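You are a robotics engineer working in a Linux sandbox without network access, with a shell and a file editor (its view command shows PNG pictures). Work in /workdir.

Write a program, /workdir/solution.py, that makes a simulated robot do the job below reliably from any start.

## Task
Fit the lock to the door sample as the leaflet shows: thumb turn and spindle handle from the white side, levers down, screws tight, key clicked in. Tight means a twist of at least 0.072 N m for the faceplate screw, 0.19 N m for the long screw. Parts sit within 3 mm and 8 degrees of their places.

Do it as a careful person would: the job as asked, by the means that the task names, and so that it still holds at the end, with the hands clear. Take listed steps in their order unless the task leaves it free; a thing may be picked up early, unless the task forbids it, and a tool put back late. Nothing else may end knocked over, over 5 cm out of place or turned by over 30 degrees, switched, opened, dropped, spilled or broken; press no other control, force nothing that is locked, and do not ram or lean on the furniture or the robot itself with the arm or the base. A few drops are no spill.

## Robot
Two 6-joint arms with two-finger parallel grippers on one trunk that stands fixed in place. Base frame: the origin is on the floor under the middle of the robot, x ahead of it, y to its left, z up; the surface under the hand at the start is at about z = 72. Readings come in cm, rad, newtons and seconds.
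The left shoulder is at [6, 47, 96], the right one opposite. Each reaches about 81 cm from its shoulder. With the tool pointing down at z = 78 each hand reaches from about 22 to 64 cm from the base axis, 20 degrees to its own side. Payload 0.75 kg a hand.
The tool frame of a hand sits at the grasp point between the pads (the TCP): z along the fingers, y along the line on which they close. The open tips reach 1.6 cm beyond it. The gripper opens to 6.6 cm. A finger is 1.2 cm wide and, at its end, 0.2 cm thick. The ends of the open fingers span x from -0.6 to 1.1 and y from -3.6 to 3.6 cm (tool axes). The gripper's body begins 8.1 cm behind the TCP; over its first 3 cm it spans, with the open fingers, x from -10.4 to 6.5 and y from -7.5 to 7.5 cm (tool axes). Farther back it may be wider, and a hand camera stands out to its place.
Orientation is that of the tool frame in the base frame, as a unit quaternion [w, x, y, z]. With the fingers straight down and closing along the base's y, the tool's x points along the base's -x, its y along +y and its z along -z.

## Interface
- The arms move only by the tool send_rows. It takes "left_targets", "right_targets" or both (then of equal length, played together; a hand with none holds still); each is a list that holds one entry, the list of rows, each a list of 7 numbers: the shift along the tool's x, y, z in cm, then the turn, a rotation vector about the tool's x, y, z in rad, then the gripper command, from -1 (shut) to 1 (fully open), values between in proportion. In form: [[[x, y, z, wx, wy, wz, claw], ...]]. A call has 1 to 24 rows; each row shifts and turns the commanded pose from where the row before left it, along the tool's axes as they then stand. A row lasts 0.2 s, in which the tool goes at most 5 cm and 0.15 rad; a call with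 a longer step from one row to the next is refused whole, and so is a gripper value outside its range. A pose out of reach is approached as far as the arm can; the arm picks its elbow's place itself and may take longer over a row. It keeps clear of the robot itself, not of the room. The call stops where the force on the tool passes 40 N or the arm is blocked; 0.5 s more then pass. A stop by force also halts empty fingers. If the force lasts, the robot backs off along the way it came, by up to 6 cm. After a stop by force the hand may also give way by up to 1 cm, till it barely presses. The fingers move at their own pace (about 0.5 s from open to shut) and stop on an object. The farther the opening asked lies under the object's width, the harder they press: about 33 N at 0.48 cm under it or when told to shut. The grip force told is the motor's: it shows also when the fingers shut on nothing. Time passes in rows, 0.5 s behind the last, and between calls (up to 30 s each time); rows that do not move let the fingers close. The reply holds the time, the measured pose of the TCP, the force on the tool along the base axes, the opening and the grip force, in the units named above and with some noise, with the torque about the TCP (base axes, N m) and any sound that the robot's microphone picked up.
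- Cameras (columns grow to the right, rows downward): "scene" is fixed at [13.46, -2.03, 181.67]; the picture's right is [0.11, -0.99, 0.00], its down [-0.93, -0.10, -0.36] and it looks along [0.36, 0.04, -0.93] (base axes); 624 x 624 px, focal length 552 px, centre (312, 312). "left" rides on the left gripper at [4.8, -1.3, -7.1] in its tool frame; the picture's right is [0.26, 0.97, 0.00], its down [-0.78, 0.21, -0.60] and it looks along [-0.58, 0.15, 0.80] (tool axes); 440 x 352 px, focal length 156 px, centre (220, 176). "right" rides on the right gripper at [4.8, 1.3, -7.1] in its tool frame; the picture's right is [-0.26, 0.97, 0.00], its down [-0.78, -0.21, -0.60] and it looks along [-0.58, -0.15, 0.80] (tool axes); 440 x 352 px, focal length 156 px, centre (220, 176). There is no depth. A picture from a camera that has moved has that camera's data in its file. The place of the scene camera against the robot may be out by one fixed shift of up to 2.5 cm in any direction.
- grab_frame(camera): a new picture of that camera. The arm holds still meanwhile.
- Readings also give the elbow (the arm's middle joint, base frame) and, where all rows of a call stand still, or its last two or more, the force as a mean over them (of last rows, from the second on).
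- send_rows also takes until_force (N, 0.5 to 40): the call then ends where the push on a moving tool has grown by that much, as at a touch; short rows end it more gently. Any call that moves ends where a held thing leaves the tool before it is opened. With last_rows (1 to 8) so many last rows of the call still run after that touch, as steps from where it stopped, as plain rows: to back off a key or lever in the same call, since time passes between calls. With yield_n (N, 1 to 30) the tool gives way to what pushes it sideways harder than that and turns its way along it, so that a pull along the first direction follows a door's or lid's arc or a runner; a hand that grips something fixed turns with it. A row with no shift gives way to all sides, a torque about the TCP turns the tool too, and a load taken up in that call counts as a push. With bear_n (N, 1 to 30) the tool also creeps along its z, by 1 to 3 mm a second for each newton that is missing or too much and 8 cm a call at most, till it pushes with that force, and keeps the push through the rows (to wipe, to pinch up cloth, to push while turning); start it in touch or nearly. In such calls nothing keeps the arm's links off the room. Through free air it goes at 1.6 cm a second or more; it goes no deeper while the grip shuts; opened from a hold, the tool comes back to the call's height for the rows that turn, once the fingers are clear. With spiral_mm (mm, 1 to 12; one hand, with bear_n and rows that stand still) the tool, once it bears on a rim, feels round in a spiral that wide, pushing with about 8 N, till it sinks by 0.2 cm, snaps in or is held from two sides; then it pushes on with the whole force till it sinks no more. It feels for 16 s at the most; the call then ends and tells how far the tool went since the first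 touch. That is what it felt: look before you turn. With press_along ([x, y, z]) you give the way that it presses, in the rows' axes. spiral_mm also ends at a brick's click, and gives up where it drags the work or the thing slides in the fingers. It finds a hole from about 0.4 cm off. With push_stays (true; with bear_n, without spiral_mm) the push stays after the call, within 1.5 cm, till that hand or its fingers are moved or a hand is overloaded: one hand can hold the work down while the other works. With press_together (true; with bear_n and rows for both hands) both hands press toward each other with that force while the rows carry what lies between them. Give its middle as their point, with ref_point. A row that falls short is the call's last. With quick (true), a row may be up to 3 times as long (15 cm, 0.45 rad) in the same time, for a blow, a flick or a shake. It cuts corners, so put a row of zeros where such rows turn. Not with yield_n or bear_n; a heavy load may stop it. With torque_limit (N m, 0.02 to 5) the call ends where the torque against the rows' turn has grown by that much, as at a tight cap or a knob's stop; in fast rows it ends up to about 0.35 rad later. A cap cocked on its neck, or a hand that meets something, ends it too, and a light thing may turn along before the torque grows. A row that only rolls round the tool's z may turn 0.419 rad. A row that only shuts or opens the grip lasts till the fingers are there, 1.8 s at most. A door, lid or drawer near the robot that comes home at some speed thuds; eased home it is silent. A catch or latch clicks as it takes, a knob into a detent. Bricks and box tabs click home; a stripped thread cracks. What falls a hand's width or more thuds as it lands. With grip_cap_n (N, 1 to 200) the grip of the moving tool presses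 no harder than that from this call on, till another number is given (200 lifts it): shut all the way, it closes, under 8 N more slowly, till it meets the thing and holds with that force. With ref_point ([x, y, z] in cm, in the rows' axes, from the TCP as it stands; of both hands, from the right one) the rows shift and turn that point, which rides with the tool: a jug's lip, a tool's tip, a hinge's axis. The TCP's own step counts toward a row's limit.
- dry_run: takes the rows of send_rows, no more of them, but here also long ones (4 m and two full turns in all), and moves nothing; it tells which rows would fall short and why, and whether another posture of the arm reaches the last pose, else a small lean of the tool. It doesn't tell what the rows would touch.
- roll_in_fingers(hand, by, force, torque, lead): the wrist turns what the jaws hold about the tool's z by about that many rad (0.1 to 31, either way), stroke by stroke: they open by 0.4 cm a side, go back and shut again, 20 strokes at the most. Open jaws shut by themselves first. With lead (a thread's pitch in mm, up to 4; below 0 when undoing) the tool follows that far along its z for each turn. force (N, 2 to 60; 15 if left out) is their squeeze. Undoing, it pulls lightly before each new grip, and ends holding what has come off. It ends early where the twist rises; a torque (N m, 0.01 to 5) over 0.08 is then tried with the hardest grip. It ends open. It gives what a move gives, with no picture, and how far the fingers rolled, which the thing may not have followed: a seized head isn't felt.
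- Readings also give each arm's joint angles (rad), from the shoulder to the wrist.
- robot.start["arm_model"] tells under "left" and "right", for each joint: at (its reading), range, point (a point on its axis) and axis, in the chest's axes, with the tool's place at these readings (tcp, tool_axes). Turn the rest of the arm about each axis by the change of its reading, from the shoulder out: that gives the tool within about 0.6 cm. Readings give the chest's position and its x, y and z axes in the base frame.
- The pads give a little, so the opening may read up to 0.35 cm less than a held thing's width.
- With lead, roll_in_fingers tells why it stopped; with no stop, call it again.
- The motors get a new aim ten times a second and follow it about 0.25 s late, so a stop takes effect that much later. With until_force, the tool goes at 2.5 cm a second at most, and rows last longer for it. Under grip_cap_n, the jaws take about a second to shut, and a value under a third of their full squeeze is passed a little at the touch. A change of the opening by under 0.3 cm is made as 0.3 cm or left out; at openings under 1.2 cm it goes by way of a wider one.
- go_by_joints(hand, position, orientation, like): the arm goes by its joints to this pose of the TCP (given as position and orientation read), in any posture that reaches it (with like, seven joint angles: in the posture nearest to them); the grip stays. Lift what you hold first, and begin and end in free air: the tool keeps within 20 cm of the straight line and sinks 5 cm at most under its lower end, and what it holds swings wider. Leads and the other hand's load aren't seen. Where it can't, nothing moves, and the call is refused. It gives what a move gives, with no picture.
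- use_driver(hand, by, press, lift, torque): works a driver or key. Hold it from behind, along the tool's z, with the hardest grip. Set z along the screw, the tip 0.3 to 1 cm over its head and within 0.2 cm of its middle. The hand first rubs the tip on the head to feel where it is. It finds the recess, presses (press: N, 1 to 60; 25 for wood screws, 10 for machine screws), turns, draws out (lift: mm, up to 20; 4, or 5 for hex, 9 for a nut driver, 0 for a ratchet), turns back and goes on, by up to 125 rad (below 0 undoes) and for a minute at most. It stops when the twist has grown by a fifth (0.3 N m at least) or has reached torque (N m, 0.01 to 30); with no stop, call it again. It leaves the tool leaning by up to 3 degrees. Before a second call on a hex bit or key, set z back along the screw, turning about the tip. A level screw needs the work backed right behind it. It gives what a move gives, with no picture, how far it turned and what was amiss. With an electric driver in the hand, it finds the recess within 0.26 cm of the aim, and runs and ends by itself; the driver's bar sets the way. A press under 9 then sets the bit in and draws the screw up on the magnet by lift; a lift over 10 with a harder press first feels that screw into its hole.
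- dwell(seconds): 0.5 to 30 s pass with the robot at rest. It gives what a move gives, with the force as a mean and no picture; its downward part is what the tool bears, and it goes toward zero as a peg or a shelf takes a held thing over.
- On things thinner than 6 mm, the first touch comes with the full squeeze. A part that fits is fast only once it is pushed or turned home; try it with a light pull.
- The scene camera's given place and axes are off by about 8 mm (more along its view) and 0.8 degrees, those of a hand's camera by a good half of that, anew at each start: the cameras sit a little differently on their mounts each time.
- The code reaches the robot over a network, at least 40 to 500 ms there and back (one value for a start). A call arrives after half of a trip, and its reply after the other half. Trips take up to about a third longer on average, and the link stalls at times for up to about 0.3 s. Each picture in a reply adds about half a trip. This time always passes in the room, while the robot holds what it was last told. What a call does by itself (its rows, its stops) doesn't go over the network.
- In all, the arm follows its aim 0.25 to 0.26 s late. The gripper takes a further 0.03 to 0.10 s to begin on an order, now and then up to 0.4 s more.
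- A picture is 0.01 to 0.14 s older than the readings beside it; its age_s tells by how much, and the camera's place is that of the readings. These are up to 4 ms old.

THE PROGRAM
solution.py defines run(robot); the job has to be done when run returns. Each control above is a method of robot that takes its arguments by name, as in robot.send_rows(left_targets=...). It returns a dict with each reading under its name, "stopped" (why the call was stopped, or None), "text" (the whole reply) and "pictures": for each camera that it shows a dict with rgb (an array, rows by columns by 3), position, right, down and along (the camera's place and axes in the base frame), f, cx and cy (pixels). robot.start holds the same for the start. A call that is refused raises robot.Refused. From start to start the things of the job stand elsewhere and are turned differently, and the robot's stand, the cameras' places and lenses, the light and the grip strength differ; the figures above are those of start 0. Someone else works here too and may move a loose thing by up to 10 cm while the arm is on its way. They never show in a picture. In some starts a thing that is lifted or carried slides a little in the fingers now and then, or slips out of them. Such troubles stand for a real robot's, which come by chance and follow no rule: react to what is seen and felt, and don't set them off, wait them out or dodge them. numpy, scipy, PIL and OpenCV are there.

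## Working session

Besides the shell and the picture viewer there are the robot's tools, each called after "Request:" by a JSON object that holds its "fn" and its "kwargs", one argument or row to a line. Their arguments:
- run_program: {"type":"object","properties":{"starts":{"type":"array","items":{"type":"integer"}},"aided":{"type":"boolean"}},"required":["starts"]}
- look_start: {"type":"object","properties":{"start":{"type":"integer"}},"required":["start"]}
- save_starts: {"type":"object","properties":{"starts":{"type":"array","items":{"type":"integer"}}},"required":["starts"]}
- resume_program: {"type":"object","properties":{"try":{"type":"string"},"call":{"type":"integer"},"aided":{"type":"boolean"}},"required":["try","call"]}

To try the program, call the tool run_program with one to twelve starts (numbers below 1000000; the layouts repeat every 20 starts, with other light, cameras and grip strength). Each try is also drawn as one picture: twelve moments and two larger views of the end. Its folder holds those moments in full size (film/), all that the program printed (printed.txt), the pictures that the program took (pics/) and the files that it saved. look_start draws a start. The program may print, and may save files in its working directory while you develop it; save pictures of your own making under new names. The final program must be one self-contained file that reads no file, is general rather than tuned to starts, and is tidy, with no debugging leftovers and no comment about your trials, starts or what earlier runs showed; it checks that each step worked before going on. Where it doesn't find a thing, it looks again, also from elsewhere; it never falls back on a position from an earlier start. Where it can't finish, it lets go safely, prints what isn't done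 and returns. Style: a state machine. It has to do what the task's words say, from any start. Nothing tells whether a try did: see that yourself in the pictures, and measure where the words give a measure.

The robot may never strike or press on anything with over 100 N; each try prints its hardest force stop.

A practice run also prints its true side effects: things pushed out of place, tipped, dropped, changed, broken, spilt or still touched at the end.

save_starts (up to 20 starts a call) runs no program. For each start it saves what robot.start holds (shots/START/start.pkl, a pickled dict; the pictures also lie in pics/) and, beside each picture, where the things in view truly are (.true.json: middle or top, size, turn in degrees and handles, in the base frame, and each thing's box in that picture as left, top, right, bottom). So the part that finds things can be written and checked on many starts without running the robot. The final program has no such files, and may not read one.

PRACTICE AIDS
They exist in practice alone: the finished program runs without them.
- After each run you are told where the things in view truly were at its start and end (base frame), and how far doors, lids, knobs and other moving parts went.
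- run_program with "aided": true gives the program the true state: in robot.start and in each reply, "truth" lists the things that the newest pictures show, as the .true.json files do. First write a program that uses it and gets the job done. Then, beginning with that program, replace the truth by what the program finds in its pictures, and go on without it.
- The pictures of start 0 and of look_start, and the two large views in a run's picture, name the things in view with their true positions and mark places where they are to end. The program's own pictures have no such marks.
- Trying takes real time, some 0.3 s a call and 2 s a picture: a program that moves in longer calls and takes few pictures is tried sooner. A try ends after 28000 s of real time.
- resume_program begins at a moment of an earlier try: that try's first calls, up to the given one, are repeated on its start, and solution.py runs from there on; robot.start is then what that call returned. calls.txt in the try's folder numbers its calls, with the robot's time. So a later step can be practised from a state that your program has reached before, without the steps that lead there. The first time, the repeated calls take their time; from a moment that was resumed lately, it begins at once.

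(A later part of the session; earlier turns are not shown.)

```bash
cd /workdir && cat src/60_grasps.py src/70_job.py
```

```text
# ----------------------------------------------------------------------------
# Grasps: which to take, and how to change one by way of the other hand.
# ----------------------------------------------------------------------------

STANDOFF = 3.5
GRASP = np.dtype([("pose", float, (4, 4)), ("width", float), ("opening", float), ("cost", float), ("final", bool)])


def pinches(point, normal, width, costs, depth=1.0, is_round=False, step=10, final=False):
    """Grasps all round a point, which lies so deep between the fingers. They close along the normal, or
    across it if it is a round bar's axis; `costs` tells for each angle by which they may come askew.
    A final grasp is one with which the part can be put in."""
    skews, angles, sides = (v.ravel() for v in np.meshgrid(list(costs), np.arange(0, 360, step), (1, -1)))
    frame = axes(normal, X if abs(normal[0]) < 0.9 else Y)
    z = (frame @ spin(2, angles * DEG) @ spin(1, -skews * DEG))[..., 0]
    y = sides[:, None] * unit(np.cross(normal, z) if is_round else normal - z * (z @ normal)[:, None])
    grasps = np.zeros(len(z), GRASP)
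    grasps["pose"] = np.eye(4)
    grasps["pose"][:, :3, :3] = np.stack([np.cross(y, z), y, z], 2)
    grasps["pose"][:, :3, 3] = point - grasps["pose"][:, :3, :3] @ [FINGERTIP[0], 0, depth]
    grasps["width"], grasps["opening"], grasps["final"] = width, min(1.1 * width + 1.1, 6.6), final
    grasps["cost"] = [costs[skew] for skew in skews]
    return grasps


def askew(most, step, price, base=0.0):
    return {angle: base + price * abs(angle) for angle in range(-most, most + 1, step)}


def leading(point, way, width, depth=1.0):
    """Final grasps that lead a part along a level way: square to it, from above and behind, the camera on top."""
    grasps = pinches(point, X, width, askew(8, 4, 0.15), depth, step=5, final=True)
    up, along = grasps["pose"][:, 2, 0], grasps["pose"][:, :3, 2]
    pitch = np.arctan2(-along[:, 2], along @ way) / DEG
    grasps["cost"] += 0.05 * np.abs(pitch - 35)
    return grasps[(up > 0) & (pitch > 18) & (pitch < 62)]


class Part(Thing):
    """A thing that the hands can take with these grasps, so heavy about its centre."""

    def __init__(self, scene, name, shape, grasps, weight=0.0, centre=(0, 0, 0)):
        super().__init__(scene, name, shape)
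        self.weight, self.centre, self.taken = weight, centre, None
        grasps = np.concatenate(grasps)
        path = np.stack([grasps["pose"] @ pose(-back * Z) for back in (0, 1, 2, STANDOFF)])
        room = gaps(hands(path, grasps["opening"]), HAND_RADII, shape.solids).min(0)
        grasps["cost"] += 2 * np.maximum(0.5 - room, 0)
        self.grasps = grasps[room > 0.1]

    @property
    def bearer(self):
        return next((arm for arm in self.scene.arms if arm.load is self), None)

    @property
    def held(self):
        """The grasp as it is now, in an array of one."""
        grasps = np.array([self.taken])
        grasps["pose"] = inverse(self.local)
        change = difference(grasps["pose"][0], self.taken["pose"])
        grasps["final"] &= np.linalg.norm(change[:3]) < 1.2 and np.linalg.norm(change[3:]) < 22 * DEG
        return grasps


def rate(arm, part, grasps, places, least=0.0):
    """For each grasp: how well the arm can follow the part through these places and draw back from
    the last, and the postures for that."""
    poses = grasps["pose"]
    joints = arm.solve(np.stack([*(where @ poses for where in places), places[-1] @ poses @ pose(-STANDOFF * Z)], 1))
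    valid = (leeway(joints).min(-1) > 0.02) & (np.nan_to_num(np.abs(np.diff(joints, axis=-2))).max((-1, -2)) < 1.2)
    gap = np.full(valid.shape, -1.0)
    if valid.any():
        openings = grasps["opening"][np.nonzero(valid)[1], None]
        gap[valid] = arm.clearance(joints[valid], [part], openings, laden=False, alone=True).min(-1)
    merit = np.where(gap > least, ease(joints).min(-1) + 2 * np.minimum(gap, 0.5) + 0.5 * np.minimum(gap, 2), -np.inf)
    return merit.max(0) - grasps["cost"], joints[merit.argmax(0), np.arange(len(grasps))]


def best_of(merits, count):
    order = np.argsort(-merits)[:count]
    return order[np.isfinite(merits[order])]


def concord(these, those):
    """For each pair of grasps, how well two hands can hold a part by them at once."""
    angle = np.arccos(np.clip(these["pose"][:, :3, 2] @ those["pose"][:, :3, 2].T, -1, 1)) / DEG
    room, others = np.zeros(angle.shape), hands(those["pose"], those["opening"])
    for row, hand, apart in zip(room, hands(these["pose"], these["opening"]), angle > 85):
        distances = (cdist(others[apart].reshape(-1, 3), hand) - HAND_RADII).min(1)
        row[apart] = (distances.reshape(-1, len(HAND_RADII)) - HAND_RADII).min(1)
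    return np.where(room > 0.7, np.minimum(room, 2.5) - 0.02 * np.abs(angle - 120), -np.inf)


def meeting(part, giver, held, grasp):
    """Postures in which one hand shows the part and the other stands before it, with both cameras
    looking down if it can be; and their merit."""
    rng, count, taker = np.random.default_rng(0), 5000, giver.other
    places = np.tile(np.eye(4), (count, 1, 1))
    places[:, :3, :3] = Rotation.from_quat(rng.normal(size=(count, 4))).as_matrix()
    middles = rng.uniform((37, -12, 94), (48, 12, 110), (count, 3))
    places[:, :3, 3] = middles - places[:, :3, :3] @ (held["pose"][:3, 3] + grasp["pose"][:3, 3]) / 2
    merit, choices = -0.04 * (middles[:, 2] - 94), []
    for arm, tools in ((giver, places[:, None] @ held["pose"]),
                       (taker, places[:, None] @ grasp["pose"] @ [np.eye(4), pose(-STANDOFF * Z)])):
        joints = arm.solve(tools)
        merits = np.where(leeway(joints).min(-1) > 0.08, ease(joints).min(-1), -np.inf)
        choices.append(joints[merits.argmax(0), np.arange(count)])
        merit += merits.max(0) + 3 * np.minimum(-(tools[:, 0] @ arm.camera.local)[:, 2, 2], 0.75)
    for i in best_of(merit, 40):
        showing, taking = choices[0][i, 0], choices[1][i]
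        (first, radii), (second, _) = (giver.balls(showing, held["opening"], False),
                                       taker.balls(taking[0], grasp["opening"], False))
        balls = part.shape.balls(places[i])
        if min(giver.clearance(showing, [part], laden=False, alone=True),
               taker.clearance(taking, [part], laden=False, alone=True).min(),
               gaps(balls[:, :3], balls[:, 3], part.scene.solids([part]))) > 2.5 \
                and (cdist(first, second) - radii - radii[:, None]).min() > 0.6:
            return merit[i], showing, taking[1]
    return -np.inf, None, None


def relay(part, bearer, starts, start_merits, arm, end_merits):
    """The best row of grasps, hand after hand, from one of the starts to a good one of the arm."""
    first, last = best_of(start_merits, 80), best_of(end_merits, 20)
    if not len(first) or not len(last):
        return None
    starts, ends = starts[first], part.grasps[last]
    if bearer is not arm:
        merit = start_merits[first, None] + concord(starts, ends) + end_merits[last]
        rows = [(merit.flat[k], [starts[k // len(ends)], ends[k % len(ends)]]) for k in best_of(merit.ravel(), 10)]
    else:
        before = start_merits[first, None] + concord(starts, part.grasps)
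        after = end_merits[last, None] + concord(ends, part.grasps)
        merit = before.max(0) + after.max(0) - part.grasps["cost"]
        rows = [(merit[k], [starts[before[:, k].argmax()], part.grasps[k], ends[after[:, k].argmax()]])
                for k in best_of(merit, 40)[::2]]
    arms = [bearer, bearer.other]
    merits = np.array([merit + sum(meeting(part, *step)[0] for step in zip(arms, row, row[1:])) for merit, row in rows])
    return next((rows[k][1] for k in best_of(merits, 1)), None)


class Course:
    """The straight way by which a part goes home. Seats and way are in the frame of the parent;
    the part's tip comes to the hole when it is `entry` short of its seat."""

    def __init__(self, part, parent, seats, way, tip, entry, hover=2.5):
        self.part, self.parent, self.seats, self.seat = part, parent, seats, seats[0]
        self.along, self.tip, self.entry, self.hover = way, np.array(tip, float), entry, entry + hover

    @property
    def way(self):
        return self.parent.pose[:3, :3] @ self.along

    @property
    def frame(self):
        return axes(self.way, X)

    def place(self, short, seat=None):
        return self.parent.pose @ pose(-short * self.along) @ (self.seat if seat is None else seat)

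    def tool(self, short, aside=(0, 0)):
        return shifted(self.place(short) @ inverse(self.part.local), self.frame[:, :2] @ aside)

    def miss(self):
        """Where the tip is against its seat: across the way in two directions, and along it."""
        return (place(self.part.pose, self.tip) - place(self.place(0), self.tip)) @ self.frame

    @property
    def short(self):
        return -self.miss()[2]

    def rate(self, arm, grasps, least=0.0):
        """For each grasp the merit of the best seat, that seat's number, and the posture before it."""
        final = grasps["final"]
        merits, joints = np.full((len(self.seats), len(grasps)), -np.inf), np.zeros((len(self.seats), len(grasps), 5, 6))
        for i, seat in enumerate(self.seats):
            places = [self.place(short, seat) for short in (self.hover, self.entry, self.entry / 2, 0)]
            merits[i, final], joints[i, final] = rate(arm, self.part, grasps[final], places, least)
        best = merits.argmax(0)
        return merits.max(0), best, joints[best, np.arange(len(grasps)), 0]


# ----------------------------------------------------------------------------
# The things on the bench, and the skills that the steps are made of.
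# ----------------------------------------------------------------------------

def lying(where, shift, angle):
    """Doubt about a thing that stands on the bench, in its own axes."""
    return doubt([shift, shift, 0.03], [0.1, 0.1, angle], where[:3, :3].T)


def spun(where, count=18):
    return [where @ pose(rotation=turn(Z * 2 * np.pi * i / count)) for i in range(count)]


class Bench:
    def __init__(self, robot):
        self.robot, self.scene = robot, Scene()
        scene = self.scene
        self.left, self.right = Arm(robot, scene, "left"), Arm(robot, scene, "right")
        self.door = Part(scene, "door sample", door_shape(),
                         [pinches((x, 0, DOOR_TOP - 1.6), Y, 3.94, {0: 0}) for x in (-10, -6, -2, 3)])
        self.lock = Part(scene, "lock", lock_shape(),
                         [pinches((-0.385, 0, 1.15), X, 3.53, askew(16, 8, 0.2), 0.9, step=5, final=True)], 4.0, (0, 0, -3))
        self.cylinder = Part(scene, "cylinder", cylinder_shape(),
                             [leading((0, 4.8, 0), -Y, 3.1), pinches((0, 4.8, 0), X, 3.1, askew(36, 12, 0.15, 1)),
                              *(pinches((-0.84, y, 0), X, 3.2, askew(42, 14, 0.1, 0.5), 0.8, step=15) for y in (-1.9, 1.7))], 1.0)
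        self.key = Part(scene, "key", key_shape(),
                        [leading((0, -1.8, 0), Y, 2.55), pinches((0, -1.8, 0), X, 2.55, askew(24, 12, 0.15, 0.5)),
                         pinches((0, -0.15, 0), Y, 5.4, askew(20, 10, 0.15, 2), 0.9, step=15),
                         *(pinches((0, y, 0), Z, 0.22, {0: 0.5}, 1.1, step=15) for y in (0.9, 1.6))])
        tilts = {0: 0.5, -10: 0, -16: 0.5, -22: 1}
        grasps = np.concatenate([pinches((0, 0, z), Z, 4.3, tilts, 0.9, True, 9, final=True) for z in (14, 15.5)])
        poses = grasps["pose"]
        grasps["cost"] += 0.2 * poses[:, 2, 3] + 5 * np.abs(poses[:, :2, 1]).min(1) + 1.5 * (poses[:, 2, 0] < 0)
        self.driver = Part(scene, "driver", driver_shape(), [grasps], 3.0, (0, 0, 15))
        grasps = pinches((0, 0, -0.1), Z, 0.8, {0: 2, -15: 1, -30: 0, -38: 0.4, -46: 0.8}, 1.25, True, 15, final=True)
        grasps["cost"] += 1.5 * (grasps["pose"][:, 2, 0] > 0)
        self.screws = [Part(scene, name, screw_shape(length), [grasps])
                       for name, length in (("near screw", 2.4), ("far screw", 2.4), ("long screw", 5.8))]
        grasps = [leading((0, NECK - BEND, -BEND), -Y, 1.65, 1.6),
                  *(pinches((0, NECK, z), Z, 1.7, askew(30, 15, 0.04, cost + depth), depth, True, 15)
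                    for z, cost in ((-2.6, 0), (-5.5, 0.3), (-8.5, 1)) for depth in (0.4, 0.95))]
        self.spindle = Part(scene, "spindle handle", handle_shape(True), grasps, 1.5, (0, 2.8, -3.5))
        self.socket = Part(scene, "socket handle", handle_shape(False), grasps, 1.3, (0, 4, -4))
        self.stand = Thing(scene, "screw stand", block_shape((-2, -6, -4.5), (2, 6, 0)))
        self.block = Thing(scene, "tool block", tool_block_shape())
        self.rests = {
            self.lock: (Thing(scene, "holder", block_shape((-5, -3, 0), (5, 3, 4))), 8.3),
            self.cylinder: (Thing(scene, "rest", rest_shape([(-3.5, -3.7), (2.5, 4.3)], [(-2.5, -2.2), (-0.8, 2.2)])), 2.5),
            self.key: (Thing(scene, "rest", rest_shape([(-2, -2.7), (2, 2.3)], [(-0.8, -2.6), (0.8, -0.5)])), 2.4),
            self.driver: (self.block, 0.6)}
        self.fingers = Thing(scene, "fingers", Shape())
        for arm in scene.arms:
            self.check_camera(arm, robot.start["pictures"][arm.name])

    # Looking

    def check_camera(self, arm, data):
        """The fingers show how the camera sits on the hand."""
        self.fingers.shape = finger_shape(arm.opening)
        self.fingers.reset(arm.tool, np.eye(4), doubt(0.005, 0.02))
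        return self.scene.sight({arm: Picture(data, arm.camera.pose)}, self.fingers)

    def see(self, arms, *things):
        """Takes a picture with each of the arms; tells whether they show the last of the things."""
        views = {arm: arm.look() for arm in arms}
        return [self.scene.sight(views, thing) for thing in things][-1]

    def watch(self, arm, points, direction, distance):
        arm.travel(arm.vantage(np.asarray(points), direction, distance))

    def park(self, arm):
        aside = pose((34, -40 * arm.sense, 108), axes(-Z, -X))
        arm.travel(arm.nearest(aside, np.array([0.3, 0.3, 1.3, 0, 1.5, 0.3])))

    def nearer(self, thing):
        return min(self.scene.arms, key=lambda arm: np.linalg.norm(thing.pose[:3, 3] - arm.shoulder[:3, 3]))

    def note(self, thing, where, shift, angle):
        """Takes a thing to stand at a pose, together with what it rests on or bears."""
        thing.reset(None, where, lying(where, shift, angle))
        thing.known = True
        if thing in self.rests and where[2, 2] > 0.99 and abs(where[2, 3] - BENCH - self.rests[thing][1]) < 0.2:
            rest, height = self.rests[thing]
            rest.reset(thing, pose(-height * Z), lying(np.eye(4), 0.1, 1))
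            rest.known = True
        if thing is self.stand:
            for screw, y, z in zip(self.screws, (4, 0, -4), (1.45, 1.45, 1.75)):
                if not screw.known or screw.parent is thing:
                    screw.reset(thing, pose((0, y, z)), doubt(0.02, [0.5, 0.5, 0]))
                    screw.known = True

    def examine(self, thing):
        """Has a close look at a thing from the side of the nearer arm."""
        things = [self.stand, thing] if thing.parent is self.stand else [thing]
        arm, points = self.nearer(thing), things[0].outline()
        toward = unit((points.mean(0) - arm.shoulder[:3, 3]) * [1, 1, 0])
        self.watch(arm, points, toward - (0.5 if thing is self.driver else 1.3) * Z, 7 + 0.5 * np.ptp(points, axis=0).max())
        if not self.see([arm], *things):
            raise Trouble(f"the {thing.name} is not where it was")

    # Taking and letting go

    def clasp(self, arm, part, grasp, standoff):
        """Goes to the standoff, looks, closes in and shuts the fingers on a part."""
        giver = part.bearer
        arm.grip(grasp["opening"])
        arm.travel(standoff)
        for back in (1.8, 0.0):
            if not self.see([arm] if giver is None else [arm, giver], part):
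                raise Trouble(f"the {part.name} is not where it was")
            arm.line(part.pose @ grasp["pose"] @ pose(-back * Z))
        arm.settle(part.pose @ grasp["pose"], doubt(0.12, 1.5), tries=4)
        if not -min(0.5, 0.6 * grasp["width"]) < arm.grip(0) - grasp["width"] < 0.6:
            arm.grip(grasp["opening"])
            arm.back_off()
            raise Trouble(f"the fingers missed the {part.name}")

    def brace(self, arm, part, point):
        """Grips a part where it stands, near to a point, to hold it against the other hand."""
        merits, joints = rate(arm, part, part.grasps, [part.pose])
        merits -= 0.4 * np.linalg.norm(np.cross(place(part.pose, part.grasps["pose"][:, :3, 3]) - point, Y), axis=1)
        for choice in best_of(merits, 60):
            grasp = part.grasps[choice]
            if arm.clearance(joints[choice], [part], grasp["opening"]).min() > 0.5:
                self.clasp(arm, part, grasp, joints[choice, -1])
                arm.backing = arm.tool.pose
                return
        raise Trouble(f"the {arm.name} hand finds no hold on the {part.name}")

    def unbrace(self, arm):
        arm.backing = None
        arm.relax()
        arm.grip(arm.opening + 1.5)
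        arm.back_off()

    def take(self, arm, part, grasp, standoff):
        """Takes a part from where it is, be it in the other hand."""
        giver = part.bearer
        self.clasp(arm, part, grasp, standoff)
        if part in self.rests and self.rests[part][0].parent is part:
            self.rests[part][0].hand_to(None)
        part.hand_to(arm.tool)
        arm.load, hand = part, inverse(part.local)
        lever = -place(hand, FINGERTIP)
        part.loosen(doubt([0.06, 0.12, 0.06], 3, hand[:3, :3], lever))
        part.play = doubt([0.25, 0.05, 0.25], [6, 8, 6], hand[:3, :3], lever)
        if giver is not None:
            giver.load = None
            giver.grip(part.taken["opening"])
            giver.back_off()
        part.taken = grasp

    def check_hold(self, arm, eyes=(), marks=()):
        """Sees how the load lies in the hand now, and where the marks are."""
        part = arm.load
        if not self.see([arm, *eyes], *marks, part) or arm.opening < max(part.taken["width"] - 0.6, 0.08):
            raise Trouble(f"the {part.name} has slipped")

    def let_go(self, arm, parent=None):
        part = arm.load
        arm.relax()
        part.hand_to(parent)
        part.play, arm.load = None, None
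        arm.grip(part.taken["opening"])
        arm.back_off()

    def pick(self, part, arm, end_merits, lift):
        """Takes a part up, if it can be with a grasp that suits its end, else with one that leads there."""
        places = [shifted(part.pose, lift * Z), part.pose]
        rated = {hand: rate(hand, part, part.grasps, places) for hand in (arm, arm.other)}
        hand, choice = arm, best_of(rated[arm][0] + end_merits, 1)
        if not len(choice):
            for hand in (arm.other, arm):
                row = relay(part, hand, part.grasps, rated[hand][0], arm, end_merits)
                if row is not None:
                    choice = np.flatnonzero(part.grasps == row[0])
                    break
            else:
                raise Trouble(f"the hands find no way to take the {part.name}")
        self.take(hand, part, part.grasps[choice[0]], rated[hand][1][choice[0], -1])
        hand.line(shifted(hand.tool.pose, lift * Z), free=False)
        self.check_hold(hand)

    def hand_over(self, part, arm, end_merits):
        giver = part.bearer
        row = relay(part, giver, part.held, np.zeros(1), arm, end_merits)
        if row is None:
            raise Trouble(f"the hands find no way to turn the {part.name} round")
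        _, showing, standoff = meeting(part, giver, *row[:2])
        self.park(giver.other)
        giver.travel(showing, pace=3)
        self.take(giver.other, part, row[1], standoff)
        self.check_hold(giver.other, [giver])

    def fetch(self, arm, course, lift, tilt=180):
        """Gets the part into the arm's hand and brings it before its seat."""
        part = course.part
        if part.bearer is None:
            self.examine(part)
        end_merits = course.rate(arm, part.grasps)[0]
        if part.bearer is None:
            self.pick(part, arm, end_merits, lift)
        for _ in range(5):
            merit, seat, posture = course.rate(arm, part.held, least=-0.2)
            if part.bearer is arm and np.isfinite(merit[0]):
                course.seat = course.seats[seat[0]]
                self.park(arm.other)
                return arm.travel(posture[0], pace=3, tilt=tilt)
            self.hand_over(part, arm, end_merits)
        raise Trouble(f"the {part.name} does not come to lie right in the hand")
```

```bash
cd /workdir && cat src/80_steps.py; cat mk.py hooks.py e0.py e1.py e2.py e3.py ed.py fs.py
```

```text
# ----------------------------------------------------------------------------
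# The steps of the leaflet.
# ----------------------------------------------------------------------------

class Job(Bench):
    def door_points(self, xs=(-12, 0, 12), zs=(12, DOOR_TOP)):
        return place(self.door.pose, [(x, y, z) for x in xs for y in (-2, 2) for z in zs])

    def gauge_door(self):
        """Both arms look at the door from their side, which also shows them their own errors."""
        for arm in self.scene.arms:
            for direction, distance in (((0.3, 0.6 * arm.sense, -0.7), 22), ((0.1, 0.9 * arm.sense, -0.3), 20)):
                self.watch(arm, self.door_points(), direction, distance)
                if not self.see([arm], self.door):
                    raise Trouble("the door sample is not where it was")
            self.park(arm)

    def shift_door(self, shift):
        door, arm = self.door, self.nearer(self.door)
        merits, joints = rate(arm, door, door.grasps, [shifted(door.pose, 2.5 * shift), door.pose])
        for choice in best_of(merits, 1):
            self.take(arm, door, door.grasps[choice], joints[choice, -1])
            door.play = None
            arm.haul(shifted(arm.tool.pose, shift), 25, force=4)
            arm.rest()
            self.let_go(arm)
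            self.note(door, pose(np.r_[door.pose[:2, 3], BENCH], turn(Z * heading(door.pose))), 0.4, 3)
            self.park(arm)
            return self.gauge_door()
        raise Trouble("the hands find no way to shift the door sample")

    def draw_door(self):
        """Draws the door sample nearer if its far end is at the limit of an arm's reach."""
        far = place(self.door.pose, PILOT_X * X)
        beyond = max(np.linalg.norm((far - arm.shoulder[:3, 3])[:2]) for arm in self.scene.arms) - 74.5
        if beyond > 1:
            self.shift_door(-X * min(1.3 * beyond, 4.1))

    # Putting in

    def oversee(self, course, distance):
        """Has the free arm watch the part and its hole, if it can, across the view of the hand that bears it."""
        eye, way = course.part.bearer.other, course.way
        balls = course.part.shape.balls(course.place(course.entry + 1))[:, :3]
        hole = place(course.place(course.entry), course.tip)
        across = unit(np.cross(way, hole - eye.other.camera.pose[:3, 3]))
        across *= np.sign(across @ (hole - eye.shoulder[:3, 3]))
        direction = across + 0.5 * way if way[2] < -0.5 else (0.8, 0.3 * way[1], -0.5)
        near = balls[np.linalg.norm(balls - hole, axis=1) < 0.8 * distance]
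        try:
            self.watch(eye, np.vstack([near[::len(near) // 8 + 1], hole + np.outer((-2, 0, 0, 2), X)]), direction, distance)
        except Trouble:
            return []
        return [eye]

    def glance(self, course, eyes):
        """The hand that bears the part, and those that watch, see how it stands to the door."""
        marks = [self.door] * (course.parent.parent is self.door) + [course.parent]
        if self.lock.parent is self.door and course.way[2] < -0.5 and self.door in marks:
            marks.insert(1, self.lock)
        self.check_hold(course.part.bearer, eyes, marks)

    def creep(self, course, eyes, beyond, aside=(0, 0)):
        """Takes aim from 1 cm off and goes on slowly, one way, as if the tip went in by so much."""
        arm = course.part.bearer
        if course.short < course.entry + 0.3:
            arm.lean(course.tool(course.entry + 0.3, aside), -course.way)
        arm.line(course.tool(course.entry + 1, aside))
        self.glance(course, eyes)
        for short in (0.6, 0.25):
            arm.follow(arm.track([course.tool(course.entry + short, aside)]))
        arm.follow(arm.track([course.tool(course.entry - beyond, aside)]), pace=0.06, free=False)

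    def enter(self, course, eyes, beyond):
        """Creeps up to the hole, time and again, until the tip goes in. Where a good aim fails, it aims aside."""
        aims = [(0, 0), (0, 0), (0, 0.07), (0, -0.07), (0.07, 0), (-0.07, 0), (0, 0.14), (0, -0.14)]
        self.glance(course, eyes)
        for _ in range(16):
            self.creep(course, eyes, beyond, aims[0])
            if course.short < course.entry - 0.55 * beyond:
                return
            if np.linalg.norm(course.miss()[:2] - aims[0]) < 0.09:
                aims.append(aims.pop(0))
        raise Trouble(f"the {course.part.name} does not go in")

    def stir(self, course, radius, force):
        """Leans the part on what stops it, leads it twice round its way and rocks it about that."""
        arm, tools = course.part.bearer, []
        axis = pose(place(course.part.pose, course.tip), course.frame)
        for share in np.linspace(0, 1, 25)[1:]:
            size, angle = radius * np.sin(np.pi * share) ** 0.5, 4 * np.pi * share
            step = pose((size * np.cos(angle), size * np.sin(angle), 0.15), turn(Z * size * 0.2 * np.sin(1.5 * angle)))
            tools.append(axis @ step @ inverse(axis) @ arm.tool.pose)
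        arm.target = arm.joints
        arm.follow(arm.track(tools), pace=0.6, force=force * course.way, free=False)

    def bear(self, course, stride, force):
        """Aims the part a stride further and pushes on it; a hand that backs the work pushes back."""
        arm = course.part.bearer
        if arm.other.backing is not None:
            arm.other.lean(arm.other.backing, -course.way, -min(force + 1, 9) * course.way)
        arm.lean(course.tool(course.short - stride), course.way, force * course.way)

    def slide(self, course, near, limit=5.0, longest=0.8):
        """Slides a part that has gone in on to within `near` of its seat, and stirs it where it sticks."""
        stride, force, patience = 0.3, 0.5, 3.0
        while course.short > near and patience > 0:
            before, most = course.short, limit * (0.6 if patience == 3 else 1)
            self.bear(course, stride, force)
            gain = before - course.short
            if gain < 0.08 and force >= most:
                force *= 0.7
                self.stir(course, 0.3 - 0.05 * patience, force)
                patience -= 0.2 if before - course.short > 0.1 else 1
            force = np.clip(force + np.clip(1.5 - 2 * gain / stride, -1, 1.5), 0, most)
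            stride = np.clip(1.3 * gain + 0.1, 0.1, min(longest, course.short + 0.2))
        return course.short <= near

    def press(self, course, forces):
        """Pushes on a part by one force after the other, until it clicks or strays; tells whether it clicked."""
        clicks = self.scene.clicks
        for force in forces:
            self.bear(course, 0.1, force)
            if self.scene.clicks > clicks or np.linalg.norm(course.miss()[:2]) > 0.3 + 0.02 * force:
                break
        return self.scene.clicks > clicks

    def send_home(self, course, eyes, limit):
        """Slides and presses a part on by a force up to a limit, and sees whether it is home."""
        arm = course.part.bearer
        if self.slide(course, 0.45, limit):
            self.press(course, np.linspace(0, limit, 5)[1:])
        if arm.other.backing is not None:
            self.bear(course, 0, limit / 2)
        self.bear(course, 0, 0)
        self.door.loosen(lying(self.door.pose, 0.2, 0.7))
        self.see([arm, *eyes], self.door, course.parent, course.part)
        return course.short < 0.15

    def fit_lock(self):
        arm, lock = self.left, self.lock
        course = Course(lock, self.door, [pose(DOOR_TOP * Z)], -Z, (0, 0, -7.4), 7.1, hover=3.5)
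        self.fetch(arm, course, lift=6, tilt=20)
        eyes = self.oversee(course, 17)
        self.enter(course, eyes, 0.6)
        self.slide(course, 0.5, longest=1.2)
        self.let_go(arm, self.door)
        self.door.shape = door_shape(lock_in=True)
        lock.reset(self.door, course.seat, doubt([0.08, 0.06, 0.05], [0.5, 0.1, 0.2]))

    def set_screw(self, screw, x):
        arm, length = self.right, screw.shape.length
        seats = spun(pose((x, 0, DOOR_TOP + PROUD + 0.2)))
        course = Course(screw, self.door, seats, -Z, -length * Z, length - PROUD - 0.2, hover=2)
        self.fetch(arm, course, lift=length - 0.5, tilt=60)
        eyes = self.oversee(course, 11)
        self.enter(course, eyes, 0.4)
        arm.haul(course.tool(0), 1.5, stride=0.6)
        self.let_go(arm, self.door)
        screw.reset(self.door, pose((x, 0, DOOR_TOP + PROUD)), doubt(0.03, [1, 1, 0]))
        if not self.see([arm, *eyes], self.door, screw):
            raise Trouble(f"the {screw.name} does not stand in its hole")

    def drive(self, screw):
        """Sets the bit on a screw and bears on it, which starts the motor, until the clutch clicks."""
        arm = self.right
        course = Course(self.driver, screw, spun(np.eye(4)), -Z, (0, 0, 0), 0, hover=3)
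        self.fetch(arm, course, lift=8, tilt=25)
        eyes = self.oversee(course, 12)
        self.glance(course, eyes)
        for _ in range(10):
            self.creep(course, eyes, 0.25)
            for depth in (0.5, 0.75, 1.0, 1.25):
                if course.short < 0.4 - depth:
                    arm.follow(arm.track([course.tool(-depth)]), pace=0.06, free=False)
            if np.linalg.norm(course.miss()[:2]) < 0.13 and self.press(course, (2, 4, 7, 10, 13) + (16,) * 8):
                if course.short < -0.3 and not self.press(course, (16, 16)):
                    break
        else:
            raise Trouble(f"the {screw.name} is not tight")
        self.draw_bit(course)
        screw.reset(self.door, pose((*screw.local[:2, 3], DOOR_TOP + 0.4)), doubt(0.03, [1, 1, 0]))

    def draw_bit(self, course):
        """Pulls lightly and turns back by degrees, as the twist that is left clamps the bit in the recess."""
        arm, seated, short = self.right, self.driver.pose, course.short
        for angle in np.arange(0, 18, 1.5):
            arm.lean(nudged(seated, np.r_[0.8 * Z, angle * DEG * Z]) @ inverse(self.driver.local), Z)
            if course.short > short + 0.45:
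                break
        arm.line(shifted(arm.tool.pose, 4 * Z), free=False)

    def stow_driver(self):
        arm = self.right
        seats = [pose(0.6 * Z, turn(Z * angle * DEG)) for angle in (0, -9, 9, -18, 18)]
        course = Course(self.driver, self.block, seats, -Z, (0, 0, 0), 6.4)
        self.fetch(arm, course, lift=8, tilt=25)
        self.enter(course, [], 0.6)
        self.slide(course, 0.2, longest=1.2)
        self.let_go(arm)

    def fit_level(self, arm, course, lift, distance, back):
        """Puts a part in along a level way and presses it home, if need be against the other hand."""
        self.fetch(arm, course, lift)
        eyes = self.oversee(course, distance)
        self.enter(course, eyes, 0.55)
        if back is not self.door or not self.send_home(course, eyes, 6.5):
            self.brace(arm.other, back, course.part.pose[:3, 3])
            self.send_home(course, [], 11 if back is self.door else 6)
            self.unbrace(arm.other)
        self.let_go(arm, self.door)
        self.see([arm, *eyes], self.door, course.part)

    def fit_cylinder(self):
        course = Course(self.cylinder, self.door, [pose((CYLINDER_X, 0, HOLE_HEIGHT))], -Y, (-0.8, -3.1, 0), 6.02)
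        self.fit_level(self.left, course, 3, 14, self.door)

    def fit_spindle(self):
        course = Course(self.spindle, self.door, [pose((SPINDLE_X, PLATE_FACE, HOLE_HEIGHT))], -Y, -SPINDLE * Y, SPINDLE)
        self.fit_level(self.left, course, 6, 14, self.door)
        self.spindle.play = doubt([0.03, 0.5, 0.03], 2)

    def fit_socket(self):
        course = Course(self.socket, self.spindle, [pose(-2 * PLATE_FACE * Y, turn(np.pi * Z))], Y, (0, 0, 0), 1.76)
        self.fit_level(self.right, course, 6, 12, self.spindle)

    def fit_key(self):
        course = Course(self.key, self.cylinder, [pose(-3.1 * Y)], Y, 2.6 * Y, 2.6)
        self.fit_level(self.right, course, 3, 10, self.door)
import sys,glob,base64,pickle,re
# mk.py [exp.py] [runs/NNN/ck_name.pkl]  -> solution.py ; no args -> final build
src=''.join(open(f).read() for f in sorted(glob.glob('/workdir/src/*.py')))
if len(sys.argv)>1:
    res='None'
    if len(sys.argv)>2:
        d=open(sys.argv[2],'rb').read(); res=repr(base64.b64encode(d).decode())
        run,name=re.match(r'(.*)/ck_(.*)\.pkl',sys.argv[2]).groups()
        print([l for l in open(run+'/printed.txt') if l.startswith('== '+name+' ')])
    src+=open('/workdir/hooks.py').read()+'\n\n'+open('/workdir/e0.py').read()+open(sys.argv[1]).read()+'\nRESUME='+res+'\n'
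compile(src,'solution.py','exec'); open('/workdir/solution.py','w').write(src)


# ---------------- development hooks ----------------
import pickle, io, os, time, traceback, base64
np.set_printoptions(precision=2, suppress=True, linewidth=170)
DEV = dict(fits=[], calls=0, clock=0, truth={}, shots=[], log=[], pics=[], verbose=False)


class Counted:
    def __init__(s, robot): s._r = robot; s.start = robot.start; s.Refused = robot.Refused
    def __getattr__(s, n):
        f = getattr(s._r, n)
        def g(**k):
            r = f(**k); DEV['calls'] += 1; DEV['clock'] = r.get('clock', DEV.get('clock'))
            for t in r.get('truth') or []: DEV['truth'][t['name']] = t
            if r.get('truth'): DEV['last'] = r['truth']
            if n != 'grab_frame':
                extra = [l for l in r['text'].split('\n') if not l.startswith(('left_', 'right_', 'clock', 'chest', 'truth', 'stops so far', 'left joints allow', 'right joints allow'))]
                if extra: print('  [%d] %s' % (DEV['calls'], ' | '.join(extra)[:400]))
            return r
        return g


class Pk(pickle.Pickler):
    def persistent_id(s, o):
        if isinstance(o, Counted): return 'robot'
        if isinstance(o, type) and globals().get(o.__name__) is o and o.__module__ == __name__: return o.__name__
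    def reducer_override(s, o):
        if type(o).__module__ == __name__ and not isinstance(o, type) and hasattr(o, '__dict__') and not callable(o):
            return object.__new__, (type(o),), o.__dict__
        return NotImplemented


def unpickle(data, robot=None):
    u = pickle.Unpickler(io.BytesIO(data)); u.persistent_load = lambda n: robot if n == 'robot' else globals()[n]
    return u.load()


def checkpoint(job, name):
    with open('ck_%s.pkl' % name, 'wb') as f: Pk(f).dump(dict(job=job, calls=DEV['calls'], truth=DEV['truth']))
    print('== %s  call %d  t=%s  cpu %.0f' % (name, DEV['calls'], DEV.get('clock'), time.process_time()))


def fmt(step): return '[%s | %s]' % (' '.join('%.2f' % v for v in step[:3]), ' '.join('%.1f' % v for v in np.degrees(step[3:])))


def draw(picture, shape, where, solids, label):
    S = Sighting(picture, shape, where, solids); H, W = picture.free.shape; px = S.pixels
    box = (0, 0, W, H) if len(px) < 3 else (max(0, int(px[:, 0].min()) - 20), max(0, int(px[:, 1].min()) - 20), min(W, int(px[:, 0].max()) + 20), min(H, int(px[:, 1].max()) + 20))
    s = min(440 / (box[2] - box[0]), 330 / (box[3] - box[1]))
    im = cv2.resize(picture.rgb.astype(np.uint8)[box[1]:box[3], box[0]:box[2]], None, fx=s, fy=s, interpolation=cv2.INTER_CUBIC)
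    if len(px) >= 3:
        o, c = S.measure(2)
        for (u, v), oo, cc in zip(px, o, c):
            cv2.circle(im, (int(((u - box[0] + .5) * s - .5) * 8), int(((v - box[1] + .5) * s - .5) * 8)), 6, (0, 255, 0) if abs(oo) < .8 and cc > .4 else (255, 0, 255), -1, cv2.LINE_AA, 3)
    cv2.putText(im, label, (3, 14), 0, .45, (0, 0, 0), 3); cv2.putText(im, label, (3, 14), 0, .45, (255, 255, 0), 1)
    return im


_fit, _sight = Scene.fit, Scene.sight
def _kept_fit(self, views, thing, *a):
    r = _fit(self, views, thing, *a); DEV['fits'].append(r); return r
def _logged_sight(self, views, thing):
    DEV['fits'] = []; guess = thing.pose; solids = [self.solids(without=[thing]) + arm.other.solids() for arm in views]; tools = [arm.tool.pose for arm in views]
    seen = _sight(self, views, thing); F = DEV['fits']
    wide = len(F) > 1 and F[1][0].support > F[0][0].support + .07; fit, _, spread = F[int(wide)]
    step = fit.steps(guess); n = len(DEV['shots']); chi = np.sqrt(step @ np.linalg.solve(spread, step))
    if DEV.get('fitlog', True) or wide or not seen or chi > 5:
        print('  fit%d c%d %s %s %.2f/%.0f %s chi %.1f%s%s' % (n, DEV['calls'], ''.join(arm.name[0] for arm in views), thing.name, fit.support, fit.extent, fmt(step[:6]), chi, ' SHIFT(%.2f)' % F[0][0].support if wide else '', '' if seen else ' UNSEEN'))
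    os.makedirs('fits', exist_ok=True)
    for i, (arm, picture) in enumerate(views.items()):
        cv2.imwrite('fits/%03d.jpg' % (n + i), draw(picture, thing.shape, fit.poses[i], solids[i], '%d %s %s %.2f' % (n + i, arm.name[0], thing.name, fit.support))[:, :, ::-1], [1, 90]); DEV['shots'].append(n + i)
        DEV['pics'].append(dict(n=n + i, group=n, f=picture.f, rgb=cv2.imencode('.png', picture.rgb.astype(np.uint8))[1] if DEV.get('keep', True) else None, free=np.packbits(picture.free), camera=picture.camera.copy(), name=thing.name, guess=guess, spread=spread, pose=fit.poses[i], support=fit.support, solids=solids[i], arm=arm.name, tool=tools[i]))
    return seen
Scene.fit, Scene.sight = _kept_fit, _logged_sight


def snap(arm, name):
    cv2.imwrite('%s.png' % name, arm.look().rgb.astype(np.uint8)[:, :, ::-1])


def true_pose(name):
    T = DEV['truth']; t = T[name]; c = np.array(t['centre'], float); R = turn(Z * (t['yaw'] + 90) * DEG)
    if name == 'lock cylinder':
        R = turn(Z * (T['cylinder rest']['yaw'] + 90) * DEG); return pose(c + R @ [.5, -1.3, 0], R)
    if name == 'door key': return pose(c + R @ [0, .15, 0], R)
    if name == 'spindle handle': return pose(c, turn(Z * t['yaw'] * DEG) @ turn(-Y * np.pi / 2)) @ pose((0, 1, 4.95))
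    if name == 'socket handle': return pose(c, turn(Z * (t['yaw'] + 180) * DEG) @ turn(Y * np.pi / 2)) @ pose((0, -2.8, 4.95))
    c[2] = {'mortise lock': 80.3, 'electric cross screwdriver': 72.6, 'screw stand': 76.5}.get(name, 72)
    return pose(c, R)


def run(robot):
    robot = Counted(robot)
    for t in robot.start.get('truth') or []: DEV['truth'][t['name']] = t
    try:
        if RESUME:
            saved = unpickle(base64.b64decode(RESUME), robot); job = saved['job']; DEV['calls'] = saved['calls']; DEV['truth'] = saved['truth']; reshape(job)
        else:
            job = Job(robot)
        develop(job)
    except Exception:
        if 'job' in locals(): checkpoint(job, 'fail')
        print('\n'.join(l[:150] for l in traceback.format_exc().split('\n') if l.strip(' ~^') and not l.startswith('    '))[-900:])
    finally:
        pickle.dump(DEV['pics'], open('fits.pkl', 'wb')); pickle.dump(DEV['log'], open('log.pkl', 'wb'))
        print('cpu %.0f' % time.process_time())


_follow = Arm.follow
def _logged_follow(self, targets, *a, **k):
    before = self.joints; r = _follow(self, targets, *a, **k)
    if DEV['verbose']:
        f = lambda v: ' '.join('%5.1f' % x for x in v * 1e3)
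        print('   c%d want %s | got %s | lag %s' % (DEV['calls'], f(self.target - before), f(self.joints - before), f(self.aim - self.joints)))
    return r
Arm.follow = _logged_follow
NAMES = {'door': 'door sample', 'lock': 'mortise lock', 'cylinder': 'lock cylinder', 'key': 'door key', 'driver': 'electric cross screwdriver', 'stand': 'screw stand', 'spindle': 'spindle handle', 'socket': 'socket handle'}
def survey(job):
    for arm in job.scene.arms:
        g = -arm.sense
        for p in ([40, 20 * g, 106], [46, 36 * g, 106]):
            arm.follow([arm.nearest(pose(p, axes(-Z, -X)), arm.joints)]); arm.look()
    if 'cylinder rest' not in DEV['truth']:
        a = job.left; c = DEV['truth']['lock cylinder']['centre']; job.watch(a, [c], (1, -.2, -1.3), 20); a.look(); job.park(a)
    for a, n in NAMES.items(): job.note(getattr(job, a), true_pose(n), .3, 2)
    job.gauge_door()

DEV['last'] = []
def T(*words):
    return [(t['centre'], t.get('yaw'), t.get('tilt')) for t in DEV['last'] if any(w in t['name'] for w in words)]

def zoom(arm, point, name, r=40):
    p = arm.look(); u, v = p.project(np.asarray(point))[0].astype(int); u, v = np.clip(u, r, 440 - r), np.clip(v, r, 352 - r)
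    im = cv2.resize(p.rgb[v - r:v + r, u - r:u + r].astype(np.uint8), (400, 400), interpolation=cv2.INTER_CUBIC)
    cv2.imwrite('%s.png' % name, im[:, :, ::-1])

def reshape(job):
    class R: start = {**job.robot.start, 'pictures': {a.name: a.lens for a in job.scene.arms}}
    keep = dict(DEV); sight, Scene.sight = Scene.sight, lambda *a: None; new = Job(R); Scene.sight = sight
    for a, b in zip(job.scene.frames, new.scene.frames):
        if isinstance(a, Thing):
            for k in ('shape', 'grasps', 'weight', 'centre'):
                if hasattr(b, k): setattr(a, k, getattr(b, k))
    for k, v in new.__dict__.items(): job.__dict__.setdefault(k, v)
    for a in job.scene.arms: a.__dict__.setdefault('backing', None)
    job.scene.__dict__.setdefault('clicks', 0)
    job.door.shape = door_shape(job.lock.parent is job.door)

def logged(cls, name, after):
    f = getattr(cls, name)
    def g(self, *a, **k):
        r = f(self, *a, **k); t = after(self, r, *a, **k)
        if t: print(t)
        return r
    setattr(cls, name, g)

def desc(tool):
    a = tool[:3, 2]; return '%.0f/%.0f%s' % (np.degrees(np.arctan2(a[1], a[0])), np.degrees(np.arcsin(-a[2])), 'u' if tool[2, 0] > 0 else 'd')

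logged(Arm, 'haul', lambda s, r, *a, **k: ' haul left %.2f' % r)
logged(Bench, 'take', lambda s, r, arm, part, grasp, q: ' took %s %s w%.2f %s q%s' % (arm.name[0], part.name, arm.opening, desc(arm.tool.pose), arm.joints.round(1)))
_follow2 = Arm.follow
def _f2(self, targets, pace=4.0, **k):
    before = DEV['course'].miss() if pace < .1 else None; r = _follow2(self, targets, pace, **k)
    if pace < .1: c = DEV['course']; print(' enter', before + [0, 0, c.entry], c.miss() + [0, 0, c.entry], desc(self.tool.pose))
    return r
Arm.follow = _f2
logged(Course, '__init__', lambda s, r, *a, **k: DEV.update(course=s))
logged(Job, 'stir', lambda s, r, c, *a: ' stirred %s -> %s' % (a[0], c.miss()))
def quiet(arm, *words):
    arm.look(); return T(*words)
_lean2 = Arm.lean
def _l2(self, goal, way, force=np.zeros(3)):
    r = _lean2(self, goal, way, force)
    if DEV.get('each'): DEV['each'](self)
    if DEV.get('course') and self.load is DEV['course'].part:
        m = DEV['course'].miss(); DEV.setdefault('trail', []).append('%.2f@%.0f(%.0f,%.0f)' % (-m[2], np.linalg.norm(force), 10 * m[0], 10 * m[1]))
    return r
Arm.lean = _l2
def trailed(name):
    f = getattr(Job, name)
    def g(self, course, *a, **k):
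        DEV['trail'] = []
        try: return f(self, course, *a, **k)
        finally: print(' ' + name, ' '.join(DEV['trail']))
    setattr(Job, name, g)
trailed('slide'); trailed('press'); trailed('draw_bit')
def stage(job, name, *words):
    print(T(*words)); job.park(job.left); job.park(job.right); checkpoint(job, name)
def _tr(self, *a):
    Exception.__init__(self, *a); print(' TROUBLE c%d' % DEV['calls'], *a)
Trouble.__init__ = _tr
_oversee = Job.oversee
def _ov(self, course, distance):
    r = _oversee(self, course, distance)
    if not r: checkpoint(self, 'blind%d' % DEV['calls'])
    return r
Job.oversee = _ov
logged(Job, 'send_home', lambda s, r, c, *a: ' seat %s %s' % (c.miss(), [t[0] for t in T(c.part.name.split()[0], 'door s')]))
def develop(job):
    DEV["fitlog"] = False
    job.spindle.play = doubt([0.03, 0.5, 0.03], 2)
    job.fit_socket(); stage(job, 'socket', 'handle', 'door s')
    job.fit_key(); stage(job, 'key', 'key', 'door s')
def develop(job):
    job.fit_spindle(); print(T('spindle', 'door s')); job.park(job.left); job.park(job.right); checkpoint(job, 'spindle')
def tip(job):
    job.left.look(); d=[t['pivot']+[t['now']] for t in DEV['last'] if 'shaft' in t['name']]
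    return d, T('faceplate')[:1]
def develop(job):
    DEV["fitlog"] = False; arm=job.right; screw=job.screws[0]
    course = Course(job.driver, screw, spun(np.eye(4)), -Z, (0, 0, 0), 0, hover=3)
    job.fetch(arm, course, lift=8, tilt=25)
    eyes = job.oversee(course, 12)
    job.glance(course, eyes); arm.line(course.tool(1.2)); job.glance(course, eyes); arm.line(course.tool(.7))
    print(course.miss(), tip(job), job.left.camera.pose[:3,3], job.driver.pose[:3,2:].T)
    r=arm.call(job.robot.use_driver, hand='right', by=40, press=15, lift=4)
    print(r['text'][-600:]); print(course.miss(), tip(job))
def sub(f,a,b,n=1):
    f=f if '.' in f else __import__('glob').glob('/workdir/src/%s*'%f)[0]
    s=open(f).read(); assert s.count(a)>=1,(f,a); open(f,'w').write(s.replace(a,b) if n==0 else s.replace(a,b,n))
def cut(f,a,b,new):
    f=f if '.' in f else __import__('glob').glob('/workdir/src/%s*'%f)[0]
    s=open(f).read(); i=s.index(a); j=len(s) if b is None else s.index(b,i+1); open(f,'w').write(s[:i]+new+s[j:])
import sys,glob,cv2
from sheet import sheet
run=glob.glob('runs/%03d*'%int(sys.argv[1].split('_')[0])+('start'+sys.argv[1].split('_')[1] if '_' in sys.argv[1] else ''))[0]; ims=[]
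for a in sys.argv[2:]:
    if a.replace('-','').isdigit():
        r=[int(x) for x in a.split('-')]; ims+=[run+'/fits/%03d.jpg'%i for i in range(r[0],r[-1]+1)]
    else: ims+=sorted(glob.glob(run+'/'+a))
sheet([cv2.imread(f)[:,:,::-1] for f in ims],min(3,len(ims)))
```

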